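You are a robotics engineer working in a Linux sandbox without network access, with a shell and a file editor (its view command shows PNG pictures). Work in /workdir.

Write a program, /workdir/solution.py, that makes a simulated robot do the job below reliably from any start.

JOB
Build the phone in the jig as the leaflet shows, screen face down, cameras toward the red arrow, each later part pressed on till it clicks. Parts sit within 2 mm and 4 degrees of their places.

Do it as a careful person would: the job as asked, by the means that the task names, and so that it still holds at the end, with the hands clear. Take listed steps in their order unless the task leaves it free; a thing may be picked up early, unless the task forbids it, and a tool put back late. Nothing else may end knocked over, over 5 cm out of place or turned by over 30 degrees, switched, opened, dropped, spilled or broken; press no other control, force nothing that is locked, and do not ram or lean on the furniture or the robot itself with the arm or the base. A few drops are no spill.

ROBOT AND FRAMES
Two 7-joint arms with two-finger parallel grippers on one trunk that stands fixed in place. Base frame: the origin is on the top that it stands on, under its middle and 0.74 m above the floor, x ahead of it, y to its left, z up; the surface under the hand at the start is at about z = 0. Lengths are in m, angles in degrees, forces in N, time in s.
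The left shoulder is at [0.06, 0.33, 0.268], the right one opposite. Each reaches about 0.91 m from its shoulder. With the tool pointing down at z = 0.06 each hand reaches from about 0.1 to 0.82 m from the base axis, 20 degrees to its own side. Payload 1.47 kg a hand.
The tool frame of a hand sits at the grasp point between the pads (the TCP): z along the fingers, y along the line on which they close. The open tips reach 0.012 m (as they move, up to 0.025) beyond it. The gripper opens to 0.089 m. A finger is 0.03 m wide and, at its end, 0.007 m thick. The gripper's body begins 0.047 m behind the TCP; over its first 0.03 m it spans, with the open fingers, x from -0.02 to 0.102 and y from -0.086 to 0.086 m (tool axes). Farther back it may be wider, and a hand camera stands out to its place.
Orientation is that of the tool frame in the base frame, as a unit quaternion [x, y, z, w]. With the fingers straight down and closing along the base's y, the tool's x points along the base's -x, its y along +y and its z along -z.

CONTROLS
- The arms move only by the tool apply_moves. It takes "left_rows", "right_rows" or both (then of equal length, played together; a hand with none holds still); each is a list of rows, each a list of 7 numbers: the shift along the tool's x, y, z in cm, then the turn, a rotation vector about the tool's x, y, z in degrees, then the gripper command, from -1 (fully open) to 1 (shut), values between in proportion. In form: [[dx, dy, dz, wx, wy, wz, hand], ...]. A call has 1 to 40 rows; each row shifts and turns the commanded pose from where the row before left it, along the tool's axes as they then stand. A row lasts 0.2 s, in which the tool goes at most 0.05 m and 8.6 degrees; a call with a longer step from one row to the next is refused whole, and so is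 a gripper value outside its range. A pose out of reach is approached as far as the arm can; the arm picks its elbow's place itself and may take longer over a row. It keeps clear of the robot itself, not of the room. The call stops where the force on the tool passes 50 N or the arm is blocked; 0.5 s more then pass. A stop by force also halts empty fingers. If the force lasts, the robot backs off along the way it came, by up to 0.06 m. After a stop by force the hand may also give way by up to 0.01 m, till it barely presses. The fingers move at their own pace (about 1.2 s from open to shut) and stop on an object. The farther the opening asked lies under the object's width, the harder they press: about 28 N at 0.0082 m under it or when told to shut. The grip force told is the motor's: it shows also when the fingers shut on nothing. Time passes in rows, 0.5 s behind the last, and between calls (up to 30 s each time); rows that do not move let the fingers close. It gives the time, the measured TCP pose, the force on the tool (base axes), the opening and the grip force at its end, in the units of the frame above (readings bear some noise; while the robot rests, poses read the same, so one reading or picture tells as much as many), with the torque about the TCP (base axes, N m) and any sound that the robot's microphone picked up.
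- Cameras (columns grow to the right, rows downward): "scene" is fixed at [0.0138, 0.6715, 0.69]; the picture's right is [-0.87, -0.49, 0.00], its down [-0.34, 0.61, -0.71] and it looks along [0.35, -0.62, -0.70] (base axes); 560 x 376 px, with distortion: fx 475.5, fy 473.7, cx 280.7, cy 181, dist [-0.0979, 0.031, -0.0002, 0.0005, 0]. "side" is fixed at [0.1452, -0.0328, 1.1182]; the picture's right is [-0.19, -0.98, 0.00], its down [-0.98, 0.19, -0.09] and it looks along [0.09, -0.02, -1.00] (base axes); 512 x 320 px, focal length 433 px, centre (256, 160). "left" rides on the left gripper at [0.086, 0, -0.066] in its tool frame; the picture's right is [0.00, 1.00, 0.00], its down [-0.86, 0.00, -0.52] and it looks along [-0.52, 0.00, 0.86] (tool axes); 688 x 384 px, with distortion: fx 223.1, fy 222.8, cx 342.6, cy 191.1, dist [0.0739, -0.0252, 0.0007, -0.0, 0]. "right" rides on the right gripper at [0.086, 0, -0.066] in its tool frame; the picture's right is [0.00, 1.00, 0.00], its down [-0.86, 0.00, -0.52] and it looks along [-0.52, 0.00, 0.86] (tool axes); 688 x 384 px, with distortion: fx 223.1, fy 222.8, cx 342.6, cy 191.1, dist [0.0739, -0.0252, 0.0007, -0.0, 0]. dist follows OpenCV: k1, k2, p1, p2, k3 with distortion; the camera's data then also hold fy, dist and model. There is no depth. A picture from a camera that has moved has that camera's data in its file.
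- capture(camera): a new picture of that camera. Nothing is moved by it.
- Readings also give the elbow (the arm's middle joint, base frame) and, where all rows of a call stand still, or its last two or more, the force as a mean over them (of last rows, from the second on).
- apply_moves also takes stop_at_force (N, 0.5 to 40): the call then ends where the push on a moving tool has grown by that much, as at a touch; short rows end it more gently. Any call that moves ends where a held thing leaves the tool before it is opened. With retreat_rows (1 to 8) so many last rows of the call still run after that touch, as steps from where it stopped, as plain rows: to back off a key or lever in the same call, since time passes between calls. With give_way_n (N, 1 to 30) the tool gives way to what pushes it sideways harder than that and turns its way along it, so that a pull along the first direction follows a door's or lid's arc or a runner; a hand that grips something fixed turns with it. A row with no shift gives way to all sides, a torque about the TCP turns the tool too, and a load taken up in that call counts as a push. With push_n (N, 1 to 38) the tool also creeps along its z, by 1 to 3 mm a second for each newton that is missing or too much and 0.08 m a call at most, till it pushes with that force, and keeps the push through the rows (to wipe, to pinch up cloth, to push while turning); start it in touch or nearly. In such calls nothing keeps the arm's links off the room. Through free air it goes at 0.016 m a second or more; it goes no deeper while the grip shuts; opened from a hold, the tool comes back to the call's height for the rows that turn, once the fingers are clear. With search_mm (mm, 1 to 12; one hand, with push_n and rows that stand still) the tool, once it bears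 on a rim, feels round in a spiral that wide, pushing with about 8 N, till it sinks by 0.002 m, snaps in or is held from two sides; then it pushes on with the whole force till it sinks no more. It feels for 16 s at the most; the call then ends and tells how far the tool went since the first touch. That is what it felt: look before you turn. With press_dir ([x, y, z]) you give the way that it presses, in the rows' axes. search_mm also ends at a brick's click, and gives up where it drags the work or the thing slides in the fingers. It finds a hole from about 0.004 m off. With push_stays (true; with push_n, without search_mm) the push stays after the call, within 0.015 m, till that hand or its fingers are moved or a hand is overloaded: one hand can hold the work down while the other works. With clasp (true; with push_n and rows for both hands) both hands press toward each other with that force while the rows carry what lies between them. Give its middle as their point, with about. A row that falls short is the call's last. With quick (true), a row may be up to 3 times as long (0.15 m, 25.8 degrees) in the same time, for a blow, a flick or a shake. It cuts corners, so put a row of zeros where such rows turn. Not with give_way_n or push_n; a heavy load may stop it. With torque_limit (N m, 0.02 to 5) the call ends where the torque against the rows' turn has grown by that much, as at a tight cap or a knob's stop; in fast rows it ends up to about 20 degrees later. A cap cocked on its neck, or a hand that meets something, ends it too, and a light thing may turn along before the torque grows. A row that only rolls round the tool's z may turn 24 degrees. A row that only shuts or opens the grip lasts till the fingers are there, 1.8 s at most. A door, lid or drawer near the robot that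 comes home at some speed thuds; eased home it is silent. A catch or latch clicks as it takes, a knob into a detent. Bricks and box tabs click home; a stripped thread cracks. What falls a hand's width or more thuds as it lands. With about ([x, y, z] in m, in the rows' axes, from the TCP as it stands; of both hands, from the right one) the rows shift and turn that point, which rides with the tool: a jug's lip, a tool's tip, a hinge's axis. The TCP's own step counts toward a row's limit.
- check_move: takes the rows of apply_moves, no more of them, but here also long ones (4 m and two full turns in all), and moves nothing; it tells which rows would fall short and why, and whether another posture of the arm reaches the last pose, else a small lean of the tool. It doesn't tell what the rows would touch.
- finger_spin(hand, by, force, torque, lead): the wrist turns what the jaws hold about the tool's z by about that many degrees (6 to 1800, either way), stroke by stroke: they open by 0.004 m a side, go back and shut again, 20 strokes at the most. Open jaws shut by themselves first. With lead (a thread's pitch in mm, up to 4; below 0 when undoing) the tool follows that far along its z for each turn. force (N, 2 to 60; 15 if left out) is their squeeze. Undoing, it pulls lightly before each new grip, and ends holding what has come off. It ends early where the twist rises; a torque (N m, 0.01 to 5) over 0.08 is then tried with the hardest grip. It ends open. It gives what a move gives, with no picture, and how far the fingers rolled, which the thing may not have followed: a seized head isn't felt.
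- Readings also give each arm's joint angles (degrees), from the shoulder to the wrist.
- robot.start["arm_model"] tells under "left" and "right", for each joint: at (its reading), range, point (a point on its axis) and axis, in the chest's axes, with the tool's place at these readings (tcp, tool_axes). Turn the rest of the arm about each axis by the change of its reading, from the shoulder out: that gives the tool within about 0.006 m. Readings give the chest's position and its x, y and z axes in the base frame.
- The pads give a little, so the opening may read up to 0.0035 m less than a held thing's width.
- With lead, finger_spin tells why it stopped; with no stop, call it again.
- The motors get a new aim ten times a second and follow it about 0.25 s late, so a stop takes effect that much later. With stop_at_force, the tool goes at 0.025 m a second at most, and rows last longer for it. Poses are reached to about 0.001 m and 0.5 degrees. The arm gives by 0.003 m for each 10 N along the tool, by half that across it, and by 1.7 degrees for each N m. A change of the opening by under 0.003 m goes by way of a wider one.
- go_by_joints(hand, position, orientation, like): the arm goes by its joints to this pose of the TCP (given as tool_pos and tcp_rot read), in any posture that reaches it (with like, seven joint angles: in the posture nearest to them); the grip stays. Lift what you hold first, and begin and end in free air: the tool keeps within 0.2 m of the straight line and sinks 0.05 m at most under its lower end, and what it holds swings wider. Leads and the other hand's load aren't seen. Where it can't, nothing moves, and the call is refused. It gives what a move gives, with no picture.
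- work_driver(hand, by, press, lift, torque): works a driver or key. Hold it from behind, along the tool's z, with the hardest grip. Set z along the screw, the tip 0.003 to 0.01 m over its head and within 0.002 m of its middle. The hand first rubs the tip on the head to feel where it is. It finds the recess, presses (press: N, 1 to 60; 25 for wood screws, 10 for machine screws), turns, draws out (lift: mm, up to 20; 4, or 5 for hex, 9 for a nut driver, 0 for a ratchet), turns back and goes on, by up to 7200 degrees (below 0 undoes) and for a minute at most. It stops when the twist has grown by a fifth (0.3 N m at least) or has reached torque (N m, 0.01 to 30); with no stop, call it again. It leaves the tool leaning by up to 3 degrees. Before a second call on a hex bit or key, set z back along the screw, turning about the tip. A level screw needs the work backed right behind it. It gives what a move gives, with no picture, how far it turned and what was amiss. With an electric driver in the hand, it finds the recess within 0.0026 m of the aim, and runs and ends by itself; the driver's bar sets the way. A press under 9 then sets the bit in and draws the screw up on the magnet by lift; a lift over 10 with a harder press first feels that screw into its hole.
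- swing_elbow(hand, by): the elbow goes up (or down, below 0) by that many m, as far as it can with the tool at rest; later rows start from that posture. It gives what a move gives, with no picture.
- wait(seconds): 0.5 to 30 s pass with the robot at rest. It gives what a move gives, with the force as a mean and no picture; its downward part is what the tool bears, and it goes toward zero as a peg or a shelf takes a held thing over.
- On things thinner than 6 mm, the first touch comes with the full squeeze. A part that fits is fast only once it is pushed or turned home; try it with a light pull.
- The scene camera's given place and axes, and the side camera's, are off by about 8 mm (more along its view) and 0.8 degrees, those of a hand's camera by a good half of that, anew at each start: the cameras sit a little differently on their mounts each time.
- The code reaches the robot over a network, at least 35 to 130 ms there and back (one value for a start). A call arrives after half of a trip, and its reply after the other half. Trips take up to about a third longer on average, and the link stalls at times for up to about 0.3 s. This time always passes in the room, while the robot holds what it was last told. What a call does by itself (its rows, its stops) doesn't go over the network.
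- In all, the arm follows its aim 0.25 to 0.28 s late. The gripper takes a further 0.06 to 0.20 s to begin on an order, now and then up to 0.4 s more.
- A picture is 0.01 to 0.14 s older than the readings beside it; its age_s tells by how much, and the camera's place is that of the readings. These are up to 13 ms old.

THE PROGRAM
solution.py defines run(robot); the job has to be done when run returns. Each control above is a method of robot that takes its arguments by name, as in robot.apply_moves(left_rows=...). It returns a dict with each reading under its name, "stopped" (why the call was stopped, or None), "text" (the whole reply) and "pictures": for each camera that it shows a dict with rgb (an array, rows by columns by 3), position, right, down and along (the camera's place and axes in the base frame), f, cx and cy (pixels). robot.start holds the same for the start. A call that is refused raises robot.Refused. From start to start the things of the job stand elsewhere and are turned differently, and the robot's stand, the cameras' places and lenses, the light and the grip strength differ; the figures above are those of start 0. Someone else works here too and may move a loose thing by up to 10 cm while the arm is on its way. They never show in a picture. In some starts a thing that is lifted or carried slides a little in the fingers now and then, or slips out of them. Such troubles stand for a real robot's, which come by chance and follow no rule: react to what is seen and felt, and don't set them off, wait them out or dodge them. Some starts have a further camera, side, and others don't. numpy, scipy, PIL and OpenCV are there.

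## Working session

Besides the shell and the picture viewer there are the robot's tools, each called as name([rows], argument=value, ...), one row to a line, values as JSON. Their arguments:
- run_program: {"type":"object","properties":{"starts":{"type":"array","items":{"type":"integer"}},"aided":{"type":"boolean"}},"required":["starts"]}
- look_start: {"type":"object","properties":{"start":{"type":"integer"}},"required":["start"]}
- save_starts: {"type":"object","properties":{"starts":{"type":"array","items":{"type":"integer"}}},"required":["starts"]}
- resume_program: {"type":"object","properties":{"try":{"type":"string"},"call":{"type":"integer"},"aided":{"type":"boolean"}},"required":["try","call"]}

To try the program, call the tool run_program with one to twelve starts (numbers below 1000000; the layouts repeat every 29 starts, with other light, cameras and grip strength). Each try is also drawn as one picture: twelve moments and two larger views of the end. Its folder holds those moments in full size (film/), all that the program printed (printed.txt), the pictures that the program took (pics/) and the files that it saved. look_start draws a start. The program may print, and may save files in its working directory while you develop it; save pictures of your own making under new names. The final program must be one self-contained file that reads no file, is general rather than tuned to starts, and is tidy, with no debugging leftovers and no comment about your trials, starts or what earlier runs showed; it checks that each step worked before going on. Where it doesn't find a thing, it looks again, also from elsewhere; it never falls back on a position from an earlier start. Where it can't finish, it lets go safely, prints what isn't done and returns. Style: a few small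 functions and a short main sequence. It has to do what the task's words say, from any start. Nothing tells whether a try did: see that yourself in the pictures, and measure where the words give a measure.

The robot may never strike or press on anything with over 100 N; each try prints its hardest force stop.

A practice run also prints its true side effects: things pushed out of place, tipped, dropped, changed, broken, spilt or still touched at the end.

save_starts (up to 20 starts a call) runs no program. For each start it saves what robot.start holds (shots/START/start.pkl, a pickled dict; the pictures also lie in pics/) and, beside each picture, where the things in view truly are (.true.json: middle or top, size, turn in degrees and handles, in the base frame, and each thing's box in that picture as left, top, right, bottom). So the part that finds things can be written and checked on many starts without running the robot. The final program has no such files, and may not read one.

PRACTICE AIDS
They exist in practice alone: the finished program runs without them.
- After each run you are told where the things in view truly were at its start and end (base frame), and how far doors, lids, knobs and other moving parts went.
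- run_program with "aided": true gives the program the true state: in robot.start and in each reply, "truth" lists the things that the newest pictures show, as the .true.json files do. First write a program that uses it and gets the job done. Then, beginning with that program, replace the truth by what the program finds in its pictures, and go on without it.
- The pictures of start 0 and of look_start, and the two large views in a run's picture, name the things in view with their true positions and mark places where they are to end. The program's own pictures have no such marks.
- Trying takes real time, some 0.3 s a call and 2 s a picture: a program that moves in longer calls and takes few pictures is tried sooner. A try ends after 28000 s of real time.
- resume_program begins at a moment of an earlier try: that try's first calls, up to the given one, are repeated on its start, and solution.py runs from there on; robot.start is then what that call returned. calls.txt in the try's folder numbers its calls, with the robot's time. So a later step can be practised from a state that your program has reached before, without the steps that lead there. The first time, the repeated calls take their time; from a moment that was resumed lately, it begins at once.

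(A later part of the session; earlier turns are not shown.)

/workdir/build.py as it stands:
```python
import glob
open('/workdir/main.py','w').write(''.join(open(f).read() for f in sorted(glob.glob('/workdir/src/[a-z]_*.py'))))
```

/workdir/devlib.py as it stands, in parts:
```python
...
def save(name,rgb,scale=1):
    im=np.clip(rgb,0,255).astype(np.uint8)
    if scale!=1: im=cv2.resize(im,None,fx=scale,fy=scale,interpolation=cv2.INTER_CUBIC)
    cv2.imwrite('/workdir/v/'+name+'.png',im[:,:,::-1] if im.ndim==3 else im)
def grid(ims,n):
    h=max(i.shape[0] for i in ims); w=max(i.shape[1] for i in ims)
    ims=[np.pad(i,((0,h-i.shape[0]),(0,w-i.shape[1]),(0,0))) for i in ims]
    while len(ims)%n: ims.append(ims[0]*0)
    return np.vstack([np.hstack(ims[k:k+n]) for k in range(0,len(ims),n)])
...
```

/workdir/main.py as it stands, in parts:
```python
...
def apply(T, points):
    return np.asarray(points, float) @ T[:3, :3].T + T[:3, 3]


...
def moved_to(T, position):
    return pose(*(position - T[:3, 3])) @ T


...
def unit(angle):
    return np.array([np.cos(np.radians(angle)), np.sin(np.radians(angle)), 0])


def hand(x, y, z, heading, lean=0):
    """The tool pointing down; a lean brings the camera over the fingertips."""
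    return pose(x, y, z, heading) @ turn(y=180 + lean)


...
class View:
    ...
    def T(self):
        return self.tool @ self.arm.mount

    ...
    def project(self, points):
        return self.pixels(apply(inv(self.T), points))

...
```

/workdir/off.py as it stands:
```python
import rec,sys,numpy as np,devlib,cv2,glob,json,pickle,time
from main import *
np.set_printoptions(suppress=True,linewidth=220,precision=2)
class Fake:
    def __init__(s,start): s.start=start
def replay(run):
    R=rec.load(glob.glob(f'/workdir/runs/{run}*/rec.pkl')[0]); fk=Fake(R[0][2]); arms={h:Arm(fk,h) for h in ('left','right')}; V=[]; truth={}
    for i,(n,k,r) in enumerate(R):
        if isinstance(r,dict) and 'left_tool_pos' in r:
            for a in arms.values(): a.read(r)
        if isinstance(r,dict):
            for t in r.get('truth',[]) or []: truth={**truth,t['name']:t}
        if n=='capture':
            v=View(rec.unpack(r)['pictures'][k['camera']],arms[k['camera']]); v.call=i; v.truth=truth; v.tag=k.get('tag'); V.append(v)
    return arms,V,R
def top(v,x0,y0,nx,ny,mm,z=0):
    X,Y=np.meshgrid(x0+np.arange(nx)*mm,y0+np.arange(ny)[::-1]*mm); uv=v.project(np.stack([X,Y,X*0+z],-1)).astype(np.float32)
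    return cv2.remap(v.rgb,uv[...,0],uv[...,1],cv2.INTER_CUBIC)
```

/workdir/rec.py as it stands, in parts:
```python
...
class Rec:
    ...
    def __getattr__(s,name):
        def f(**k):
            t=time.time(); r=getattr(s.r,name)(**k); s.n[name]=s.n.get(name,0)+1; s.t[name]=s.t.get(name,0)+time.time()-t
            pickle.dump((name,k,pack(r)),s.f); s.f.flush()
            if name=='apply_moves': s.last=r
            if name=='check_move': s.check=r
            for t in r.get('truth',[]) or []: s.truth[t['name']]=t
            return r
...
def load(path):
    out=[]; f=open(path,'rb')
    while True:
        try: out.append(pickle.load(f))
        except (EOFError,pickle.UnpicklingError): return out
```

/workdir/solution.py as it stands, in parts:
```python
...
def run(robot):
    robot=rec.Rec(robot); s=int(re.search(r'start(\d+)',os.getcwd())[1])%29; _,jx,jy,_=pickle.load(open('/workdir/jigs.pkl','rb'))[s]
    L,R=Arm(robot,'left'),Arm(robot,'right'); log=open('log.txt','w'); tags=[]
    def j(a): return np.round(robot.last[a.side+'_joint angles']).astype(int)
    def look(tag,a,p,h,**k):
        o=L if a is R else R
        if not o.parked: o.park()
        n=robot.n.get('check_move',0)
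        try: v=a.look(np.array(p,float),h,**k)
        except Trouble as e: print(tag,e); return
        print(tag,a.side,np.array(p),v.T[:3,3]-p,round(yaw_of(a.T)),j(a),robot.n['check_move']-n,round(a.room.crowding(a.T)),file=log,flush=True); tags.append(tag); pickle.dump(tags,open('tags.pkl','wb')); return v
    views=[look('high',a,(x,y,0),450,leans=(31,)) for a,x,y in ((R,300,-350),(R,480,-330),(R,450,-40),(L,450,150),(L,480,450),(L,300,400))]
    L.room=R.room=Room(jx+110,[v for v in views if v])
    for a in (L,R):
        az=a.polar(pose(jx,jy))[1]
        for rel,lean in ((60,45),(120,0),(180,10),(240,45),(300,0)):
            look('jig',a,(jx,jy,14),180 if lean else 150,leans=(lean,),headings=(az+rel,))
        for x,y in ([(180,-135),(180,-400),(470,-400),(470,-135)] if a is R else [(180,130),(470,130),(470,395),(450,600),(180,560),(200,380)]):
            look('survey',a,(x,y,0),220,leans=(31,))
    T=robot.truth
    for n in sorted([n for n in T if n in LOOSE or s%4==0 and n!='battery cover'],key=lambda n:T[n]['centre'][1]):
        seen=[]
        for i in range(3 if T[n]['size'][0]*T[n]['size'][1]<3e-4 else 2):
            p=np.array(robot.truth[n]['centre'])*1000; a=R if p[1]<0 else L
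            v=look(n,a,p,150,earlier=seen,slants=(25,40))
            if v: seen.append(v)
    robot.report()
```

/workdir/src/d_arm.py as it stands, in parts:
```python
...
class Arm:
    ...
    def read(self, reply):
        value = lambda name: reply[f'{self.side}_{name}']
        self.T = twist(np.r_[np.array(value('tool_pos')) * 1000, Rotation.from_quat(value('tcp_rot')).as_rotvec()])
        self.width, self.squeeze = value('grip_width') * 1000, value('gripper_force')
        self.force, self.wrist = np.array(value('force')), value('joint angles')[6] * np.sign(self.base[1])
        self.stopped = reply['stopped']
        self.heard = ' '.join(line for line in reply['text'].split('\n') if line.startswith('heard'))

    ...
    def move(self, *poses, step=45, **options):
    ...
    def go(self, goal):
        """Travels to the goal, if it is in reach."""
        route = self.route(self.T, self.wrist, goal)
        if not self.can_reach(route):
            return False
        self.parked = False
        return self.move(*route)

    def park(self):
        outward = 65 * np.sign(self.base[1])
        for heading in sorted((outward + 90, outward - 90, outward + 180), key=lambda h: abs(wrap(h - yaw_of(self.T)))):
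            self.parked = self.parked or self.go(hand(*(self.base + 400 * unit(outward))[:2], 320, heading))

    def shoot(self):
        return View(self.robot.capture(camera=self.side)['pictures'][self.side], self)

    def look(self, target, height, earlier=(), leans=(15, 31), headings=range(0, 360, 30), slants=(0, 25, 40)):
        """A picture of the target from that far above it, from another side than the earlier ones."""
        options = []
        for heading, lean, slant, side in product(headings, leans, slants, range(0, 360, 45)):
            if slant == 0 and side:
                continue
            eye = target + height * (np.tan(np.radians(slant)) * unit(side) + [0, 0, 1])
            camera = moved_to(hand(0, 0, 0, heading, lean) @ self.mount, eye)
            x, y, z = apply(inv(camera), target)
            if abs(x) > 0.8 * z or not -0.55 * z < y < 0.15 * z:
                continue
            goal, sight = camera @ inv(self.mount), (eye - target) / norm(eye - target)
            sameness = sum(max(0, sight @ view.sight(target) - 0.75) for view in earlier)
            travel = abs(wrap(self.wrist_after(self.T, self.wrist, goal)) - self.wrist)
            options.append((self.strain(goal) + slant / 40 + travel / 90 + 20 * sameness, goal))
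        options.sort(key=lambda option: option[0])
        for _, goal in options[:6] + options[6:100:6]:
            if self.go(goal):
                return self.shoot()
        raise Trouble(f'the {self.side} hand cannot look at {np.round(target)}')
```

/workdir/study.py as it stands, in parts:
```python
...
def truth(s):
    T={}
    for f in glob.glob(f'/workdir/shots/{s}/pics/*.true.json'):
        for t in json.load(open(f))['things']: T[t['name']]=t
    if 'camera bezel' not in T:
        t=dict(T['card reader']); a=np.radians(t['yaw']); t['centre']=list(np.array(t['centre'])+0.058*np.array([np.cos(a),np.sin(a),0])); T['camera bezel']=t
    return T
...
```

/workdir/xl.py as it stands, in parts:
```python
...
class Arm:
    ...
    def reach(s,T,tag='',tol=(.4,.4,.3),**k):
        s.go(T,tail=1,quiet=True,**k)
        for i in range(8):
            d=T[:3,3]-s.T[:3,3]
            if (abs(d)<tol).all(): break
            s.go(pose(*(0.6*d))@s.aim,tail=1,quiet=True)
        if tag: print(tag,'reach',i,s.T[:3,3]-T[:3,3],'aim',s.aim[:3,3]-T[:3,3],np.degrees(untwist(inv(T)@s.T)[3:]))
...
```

run_program(starts=[0,19,24,6], aided=true)

```text
start 0: the program ran to its end; ended at 272 s after 228 calls; force stops 0; side effects: none; picture: runs/020_start0/film.png
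truly, at the start (base frame, m): touch screen middle [0.237, -0.226, 0.014], turned -87.0 degrees; phone chassis middle [0.327, -0.222, 0.015], turned -87.0 degrees; headphone socket middle [0.233, 0.307, 0.016], turned -93.0 degrees; earpiece middle [0.229, -0.119, 0.002], turned 47.0 degrees; selfie camera middle [0.26, 0.175, 0.008], turned 123.0 degrees; port board middle [0.282, 0.188, 0.015], turned -93.0 degrees; loudspeaker middle [0.163, 0.158, 0.002], turned -59.0 degrees; vibration motor middle [0.387, -0.089, 0.002], turned -126.0 degrees; mainboard middle [0.242, -0.343, 0.015], turned -87.0 degrees; wide camera middle [0.19, 0.314, 0.002], turned 151.0 degrees; zoom camera middle [0.468, 0.3, 0.002], turned -47.0 degrees; chip shield middle [0.338, 0.185, 0.015], turned -93.0 degrees; card reader middle [0.4, 0.297, 0.015], turned -93.0 degrees; pouch battery middle [0.332, -0.339, 0.016], turned -87.0 degrees; board cover middle [0.296, -0.467, 0.004], turned -166.0 degrees; speaker cover middle [0.329, 0.018, 0.006], turned -79.0 degrees
truly, at the end (base frame, m): touch screen middle [0.237, -0.226, 0.014], turned -87.0 degrees; phone chassis middle [0.327, -0.222, 0.015], turned -87.0 degrees; headphone socket middle [0.233, 0.307, 0.016], turned -93.0 degrees; selfie camera middle [0.26, 0.175, 0.008], turned 123.0 degrees; port board middle [0.282, 0.188, 0.015], turned -93.0 degrees; loudspeaker middle [0.163, 0.158, 0.002], turned -59.0 degrees; mainboard middle [0.242, -0.343, 0.015], turned -87.0 degrees; wide camera middle [0.19, 0.314, 0.002], turned 151.0 degrees; chip shield middle [0.338, 0.185, 0.015], turned -93.0 degrees; card reader middle [0.4, 0.297, 0.015], turned -93.0 degrees; pouch battery middle [0.332, -0.339, 0.016], turned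 -87.0 degrees; board cover middle [0.296, -0.467, 0.004], turned -166.0 degrees; speaker cover middle [0.329, 0.018, 0.006], turned -79.0 degrees; back shell middle [0.471, -0.415, 0.009], turned -53.0 degrees; camera bezel middle [0.397, 0.239, 0.015], turned -93.0 degrees; small parts board middle [0.322, 0.244, 0.007], turned -93.0 degrees
jig the right hand cannot look at [269.  -9.  14.]
{'check_move': (80, 32), 'apply_moves': (77, 146), 'capture': (71, 98)} cpu 15 robot time 271.4

start 19: the program ran to its end; ended at 256 s after 167 calls; force stops 0; side effects: none; picture: runs/020_start19/film.png
truly, at the start (base frame, m): touch screen middle [0.202, -0.083, 0.014], turned -95.0 degrees; phone chassis middle [0.292, -0.09, 0.015], turned -95.0 degrees; headphone socket middle [0.168, 0.347, 0.016], turned -89.0 degrees; selfie camera middle [0.264, 0.286, 0.008], turned 130.0 degrees; port board middle [0.227, 0.232, 0.015], turned -89.0 degrees; loudspeaker middle [0.047, 0.416, 0.002], turned 66.0 degrees; vibration motor middle [0.322, 0.299, 0.008], turned 39.0 degrees; mainboard middle [0.193, -0.199, 0.015], turned -95.0 degrees; wide camera middle [0.44, 0.429, 0.002], turned -127.0 degrees; chip shield middle [0.283, 0.234, 0.015], turned -89.0 degrees; card reader middle [0.336, 0.351, 0.015], turned -89.0 degrees; pouch battery middle [0.282, -0.207, 0.016], turned -95.0 degrees; board cover middle [0.033, -0.16, 0.004], turned -113.0 degrees; speaker cover middle [0.079, 0.109, 0.003], turned -169.0 degrees; back shell middle [0.455, -0.259, 0.006], turned -129.0 degrees; camera bezel middle [0.337, 0.293, 0.015], turned -89.0 degrees
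truly, at the end (base frame, m): touch screen middle [0.202, -0.083, 0.014], turned -95.0 degrees; phone chassis middle [0.292, -0.09, 0.015], turned -95.0 degrees; headphone socket middle [0.168, 0.347, 0.016], turned -89.0 degrees; port board middle [0.227, 0.232, 0.015], turned -89.0 degrees; loudspeaker middle [0.047, 0.416, 0.002], turned 66.0 degrees; mainboard middle [0.193, -0.199, 0.015], turned -95.0 degrees; wide camera middle [0.44, 0.429, 0.002], turned -127.0 degrees; zoom camera middle [0.078, 0.006, 0.002], turned -165.0 degrees; chip shield middle [0.283, 0.234, 0.015], turned -89.0 degrees; card reader middle [0.336, 0.351, 0.015], turned -89.0 degrees; pouch battery middle [0.282, -0.207, 0.016], turned -95.0 degrees; board cover middle [0.033, -0.16, 0.004], turned -113.0 degrees; speaker cover middle [0.079, 0.109, 0.003], turned -169.0 degrees; back shell middle [0.422, -0.344, 0.006], turned -135.0 degrees; camera bezel middle [0.337, 0.293, 0.015], turned -89.0 degrees; small parts board middle [0.262, 0.291, 0.007], turned -89.0 degrees
jig the right hand cannot look at [209.  77.  14.]
{'check_move': (61, 30), 'apply_moves': (57, 145), 'capture': (49, 70)} cpu 11 robot time 256.0

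start 24: the program ran to its end; ended at 311 s after 223 calls; force stops 0; side effects: none; picture: runs/020_start24/film.png
truly, at the start (base frame, m): touch screen middle [0.213, -0.07, 0.014], turned -102.0 degrees; phone chassis middle [0.301, -0.09, 0.015], turned -102.0 degrees; headphone socket middle [0.298, 0.472, 0.016], turned -97.0 degrees; selfie camera middle [0.334, 0.154, 0.016], turned 10.0 degrees; port board middle [0.34, 0.351, 0.015], turned -97.0 degrees; loudspeaker middle [0.497, 0.359, 0.008], turned -39.0 degrees; vibration motor middle [0.43, 0.398, 0.008], turned 108.0 degrees; mainboard middle [0.188, -0.185, 0.015], turned -102.0 degrees; wide camera middle [0.343, 0.305, 0.002], turned -96.0 degrees; zoom camera middle [0.442, 0.149, 0.002], turned 148.0 degrees; chip shield middle [0.396, 0.344, 0.015], turned -97.0 degrees; card reader middle [0.465, 0.453, 0.015], turned -97.0 degrees; pouch battery middle [0.276, -0.204, 0.016], turned -102.0 degrees; board cover middle [0.59, -0.145, 0.004], turned -34.0 degrees; speaker cover middle [0.114, 0.401, 0.003], turned -103.0 degrees; back shell middle [0.418, 0.004, 0.009], turned 59.0 degrees
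truly, at the end (base frame, m): touch screen middle [0.213, -0.07, 0.014], turned -102.0 degrees; phone chassis middle [0.301, -0.09, 0.015], turned -102.0 degrees; headphone socket middle [0.298, 0.472, 0.016], turned -97.0 degrees; port board middle [0.34, 0.351, 0.015], turned -97.0 degrees; loudspeaker middle [0.497, 0.359, 0.008], turned -39.0 degrees; vibration motor middle [0.43, 0.398, 0.008], turned 108.0 degrees; mainboard middle [0.188, -0.185, 0.015], turned -102.0 degrees; wide camera middle [0.343, 0.305, 0.002], turned -96.0 degrees; chip shield middle [0.396, 0.344, 0.015], turned -97.0 degrees; card reader middle [0.465, 0.453, 0.015], turned -97.0 degrees; pouch battery middle [0.276, -0.204, 0.016], turned -102.0 degrees; board cover middle [0.59, -0.145, 0.004], turned -34.0 degrees; speaker cover middle [0.114, 0.401, 0.003], turned -103.0 degrees; back shell middle [0.471, 0.052, 0.006], turned 52.0 degrees; camera bezel middle [0.458, 0.395, 0.015], turned -97.0 degrees; small parts board middle [0.384, 0.404, 0.007], turned -97.0 degrees
{'check_move': (76, 26), 'apply_moves': (77, 172), 'capture': (70, 95)} cpu 15 robot time 311.0

start 6: the program ran to its end; ended at 245 s after 169 calls; force stops 0; side effects: none; picture: runs/020_start6/film.png
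truly, at the start (base frame, m): touch screen middle [0.178, -0.227, 0.014], turned -70.0 degrees; phone chassis middle [0.263, -0.196, 0.015], turned -70.0 degrees; headphone socket middle [0.287, 0.313, 0.016], turned -86.0 degrees; earpiece middle [0.314, 0.125, 0.004], turned 164.0 degrees; selfie camera middle [0.239, 0.118, 0.002], turned -124.0 degrees; port board middle [0.352, 0.202, 0.015], turned -86.0 degrees; loudspeaker middle [0.271, 0.037, 0.012], turned -66.0 degrees; vibration motor middle [0.319, 0.02, 0.016], turned -118.0 degrees; mainboard middle [0.218, -0.337, 0.015], turned -70.0 degrees; wide camera middle [0.44, 0.125, 0.002], turned 19.0 degrees; zoom camera middle [0.152, 0.006, 0.002], turned -19.0 degrees; chip shield middle [0.408, 0.206, 0.015], turned -86.0 degrees; card reader middle [0.455, 0.326, 0.015], turned -86.0 degrees; pouch battery middle [0.302, -0.306, 0.016], turned -70.0 degrees; board cover middle [0.439, -0.29, 0.007], turned -96.0 degrees; speaker cover middle [0.199, 0.167, 0.003], turned 116.0 degrees
truly, at the end (base frame, m): touch screen middle [0.178, -0.227, 0.014], turned -70.0 degrees; phone chassis middle [0.263, -0.196, 0.015], turned -70.0 degrees; headphone socket middle [0.287, 0.313, 0.016], turned -86.0 degrees; earpiece middle [0.314, 0.125, 0.004], turned 164.0 degrees; selfie camera middle [0.239, 0.118, 0.002], turned -124.0 degrees; port board middle [0.352, 0.202, 0.015], turned -86.0 degrees; loudspeaker middle [0.271, 0.037, 0.012], turned -66.0 degrees; vibration motor middle [0.319, 0.02, 0.016], turned -118.0 degrees; mainboard middle [0.218, -0.337, 0.015], turned -70.0 degrees; zoom camera middle [0.152, 0.006, 0.002], turned -19.0 degrees; chip shield middle [0.408, 0.206, 0.015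], turned -86.0 degrees; card reader middle [0.455, 0.326, 0.015], turned -86.0 degrees; pouch battery middle [0.302, -0.306, 0.016], turned -70.0 degrees; board cover middle [0.439, -0.29, 0.007], turned -96.0 degrees; speaker cover middle [0.199, 0.167, 0.003], turned 116.0 degrees; back shell middle [0.437, 0.022, 0.006], turned 84.0 degrees
{'check_move': (58, 20), 'apply_moves': (61, 131), 'capture': (50, 74)} cpu 11 robot time 244.6
```

```bash
cd /workdir; awk 'NR%2==0' runs/020_start19/log.txt | cut -c1-130; cat >> off.py <<'E'
def crop(v,P,r,size=110):
    d=P-v.T[:3,3]; D=np.linalg.norm(d); d/=D; x=v.T[:3,0]-d*(v.T[:3,0]@d); x/=np.linalg.norm(x); y=np.cross(d,x)
    g=np.linspace(-r,r,size); Q=P+g[None,:,None]*x+g[:,None,None]*y
    uv=v.project(Q).astype(np.float32); return cv2.remap(v.rgb,uv[...,0],uv[...,1],cv2.INTER_CUBIC)
def tagged(run):
    arms,V,R=replay(run); tags=pickle.load(open(glob.glob(f'/workdir/runs/{run}*/tags.pkl')[0],'rb'))
    for v,t in zip(V,tags): v.tag=t
    return arms,V
E
cat > t14.py <<'E'
from off import *
ims=[]
for run in ('020_start0','020_start19','020_start24','020_start6'):
    arms,V=tagged(run)
    for n in ['earpiece','selfie camera','loudspeaker','vibration motor','wide camera','zoom camera']:
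        S=[v for v in V if v.tag==n]
        ims+=([crop(v,np.array(v.truth[n]['centre'])*1000,20,170) for v in S]+[np.zeros((170,170,3),np.uint8)]*3)[:3]
devlib.save('a',devlib.grid(ims,9))
E
python t14.py
```

```text
high right [ 480 -330    0] [  0.8  -0.5 451.9] -90 [  34   -8  -52  106   23   89 -109] 1 0
high left [450 150   0] [  1.4   2.1 449.6] -120 [-16 -13  56 108 -20  84 102] 1 0
high left [300 400   0] [ -0.4  -0.3 449.4] -90 [-16 -50  24 138 -13  89  90] 1 0
jig left [209.  77.  14.] [ 49.6 -50.5 150.4] 61 [ 54 -14 -11 155  -4  39 -73] 1 0
jig left [209.  77.  14.] [-59.7  59.5 180.3] -180 [ 90 -30  24 176 -38  55 138] 1 0
survey left [180 130   0] [-73.2  73.4 218.7] -150 [ 98 -42  18 171  -9  73 143] 1 0
survey left [470 395   0] [-102.3   -0.2  220.9] -90 [ 37 -16 -23 154 -43  59 134] 1 0
survey left [180 560   0] [ -0.8   0.6 221.4] -60 [ -4 -46 -27 172 -55  68 127] 1 0
jig right [209.  77.  14.] [  0.5  70.1 150.9] -170 [ 23  20  61 127 -25  46  90] 1 0
jig right [209.  77.  14.] [   0.4 -152.   180. ] -50 [-78  82  83 160 -53  54 -65] 1 0
survey right [ 180 -135    0] [  0.2  -0.2 219.9] 0 [-61  73 100 146 -41  85 -98] 1 0
survey right [ 470 -400    0] [-184.8   -0.4  219.4] -120 [-165   94  101  164  -54   82  -61] 1 0
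back shell right [ 455. -259.    6.] [-71.   -1.  149.2] -90 [-109   78   84  151  -62   58  -60] 1 0
board cover right [  33. -160.    4.] [  1.2  70.  150.4] 0 [ -48   38  100  166  -17   41 -105] 2 0
zoom camera left [78.  6.  2.] [ 89.5 -91.4 151.4] -150 [ 83  16   6 125 -20  48 133] 1 0
zoom camera left [78.  6.  2.] [-89.8 -90.2 149.8] -30 [  89   16   -2  125   18   49 -136] 1 4
speaker cover left [ 79. 109.   3.] [-51.2  48.7 149.2] -30 [  92  -29  -21  171    0   46 -136] 1 0
earpiece left [ 42. 238.   2.] [-127.8    0.7  150.1] -60 [ 118  -36   -4  177   13   48 -134] 1 0
selfie camera left [264. 286.   8.] [ -1.1  73.2 149.3] 60 [  47  -18  -79  155   -1   56 -146] 1 0
selfie camera left [264. 286.   8.] [126.3  -0.1 151.3] 120 [ 28 -24 -43 168  -4  26 -70] 1 0
vibration motor left [322. 299.   8.] [-49.5 -49.3 152.3] 90 [ 19 -44 -40 178 -17  43 -88] 1 0
loudspeaker left [ 47. 416.   2.] [ -0.3  69.8 149.2] 180 [ -79  -50  -77  172  -33   58 -111] 1 0
loudspeaker left [ 47. 416.   2.] [127.1   2.9 151.3] 120 [ -44  -50  -44  178  -26   56 -116] 1 0
wide camera left [440. 429.   2.] [   0.1 -126.9  149.7] 150 [  6 -14  -8 168  24  15 -54] 1 0
```

View /workdir/v/a.png

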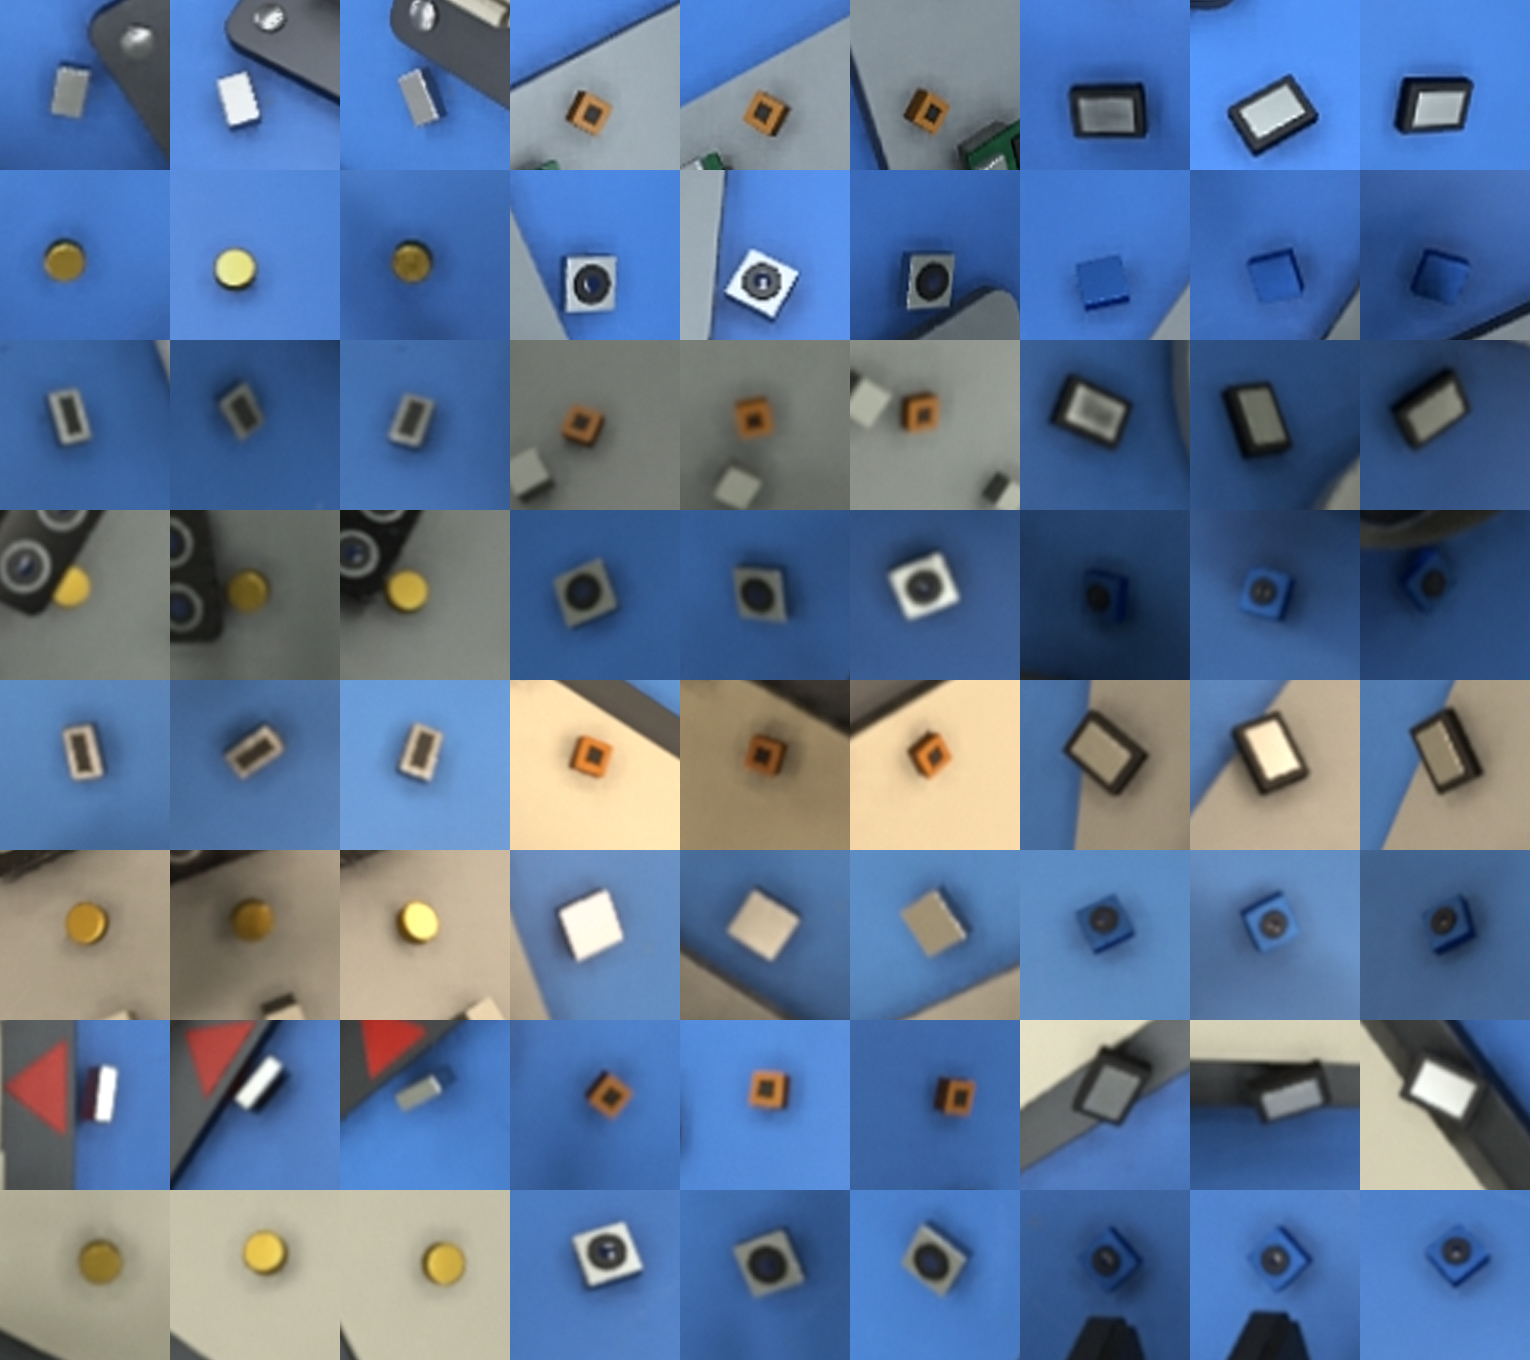

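```bash
cd /workdir; python - <<'E'
f='src/d_arm.py'; s=open(f).read()
s=s.replace("        self.stopped = reply['stopped']\n","        self.elbow, self.stopped = np.array(value('elbow')) * 1000, reply['stopped']\n")
s=s.replace("""        self.parked = False
        return self.move(*route)
""","""        self.parked = False
        return self.move(*route)

    def raise_elbow(self):
        \"\"\"Turning the hand lets the elbow drift aside, where it loses reach.\"\"\"
        wrist = apply(self.T, [0, 0, -200]) - self.base
        if abs(np.cross(wrist, self.elbow - self.base)[2]) > 70 * norm(wrist[:2]):
            self.read(self.robot.swing_elbow(hand=self.side, by=0.3))
""")
s=s.replace("""        \"\"\"A picture of the target from that far above it, from another side than the earlier ones.\"\"\"
        options = []""","""        \"\"\"A picture of the target with the fingertips that far above it, from another side than the earlier ones.\"\"\"
        self.raise_elbow()
        options = []""")
s=s.replace("""            eye = target + height * (np.tan(np.radians(slant)) * unit(side) + [0, 0, 1])
            camera = moved_to(hand(0, 0, 0, heading, lean) @ self.mount, eye)
""","""            camera = hand(0, 0, 0, heading, lean) @ self.mount
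            above = height + 28 + camera[2, 3]
            eye = target + above * (np.tan(np.radians(slant)) * unit(side) + [0, 0, 1])
            camera = moved_to(camera, eye)
""")
s=s.replace("-0.55 * z < y < 0.15 * z","-0.6 * z < y < 0.15 * z").replace("slant / 40 + travel / 90","slant / 40 + z / 50 + travel / 90").replace("leans=(15, 31)","leans=(0, 15, 31)").replace("slants=(0, 25, 40)","slants=(0, 22, 35)")
s=s.replace("    def park(self):\n","    def park(self):\n        self.raise_elbow()\n")
open(f,'w').write(s)
f='solution.py'; s=open(f).read()
s=s.replace("(x,y,0),450,","(x,y,0),320,").replace("(x,y,0),220,","(x,y,0),90,").replace("180 if lean else 150,leans=(lean,),headings=(az+rel,)","45,leans=(lean,),headings=(az+rel-20,az+rel,az+rel+20)").replace("p,150,earlier=seen,slants=(25,40)","p,32,earlier=seen,slants=(22,35)")
s=s.replace("(180,10)","(180,-10)")
open(f,'w').write(s)
f='rec.py'; s=open(f).read()
s=s.replace("if name=='apply_moves': s.last=r","if 'left_tool_pos' in r: s.last=r")
open(f,'w').write(s)
E
python build.py
```

```text
(no output)
```

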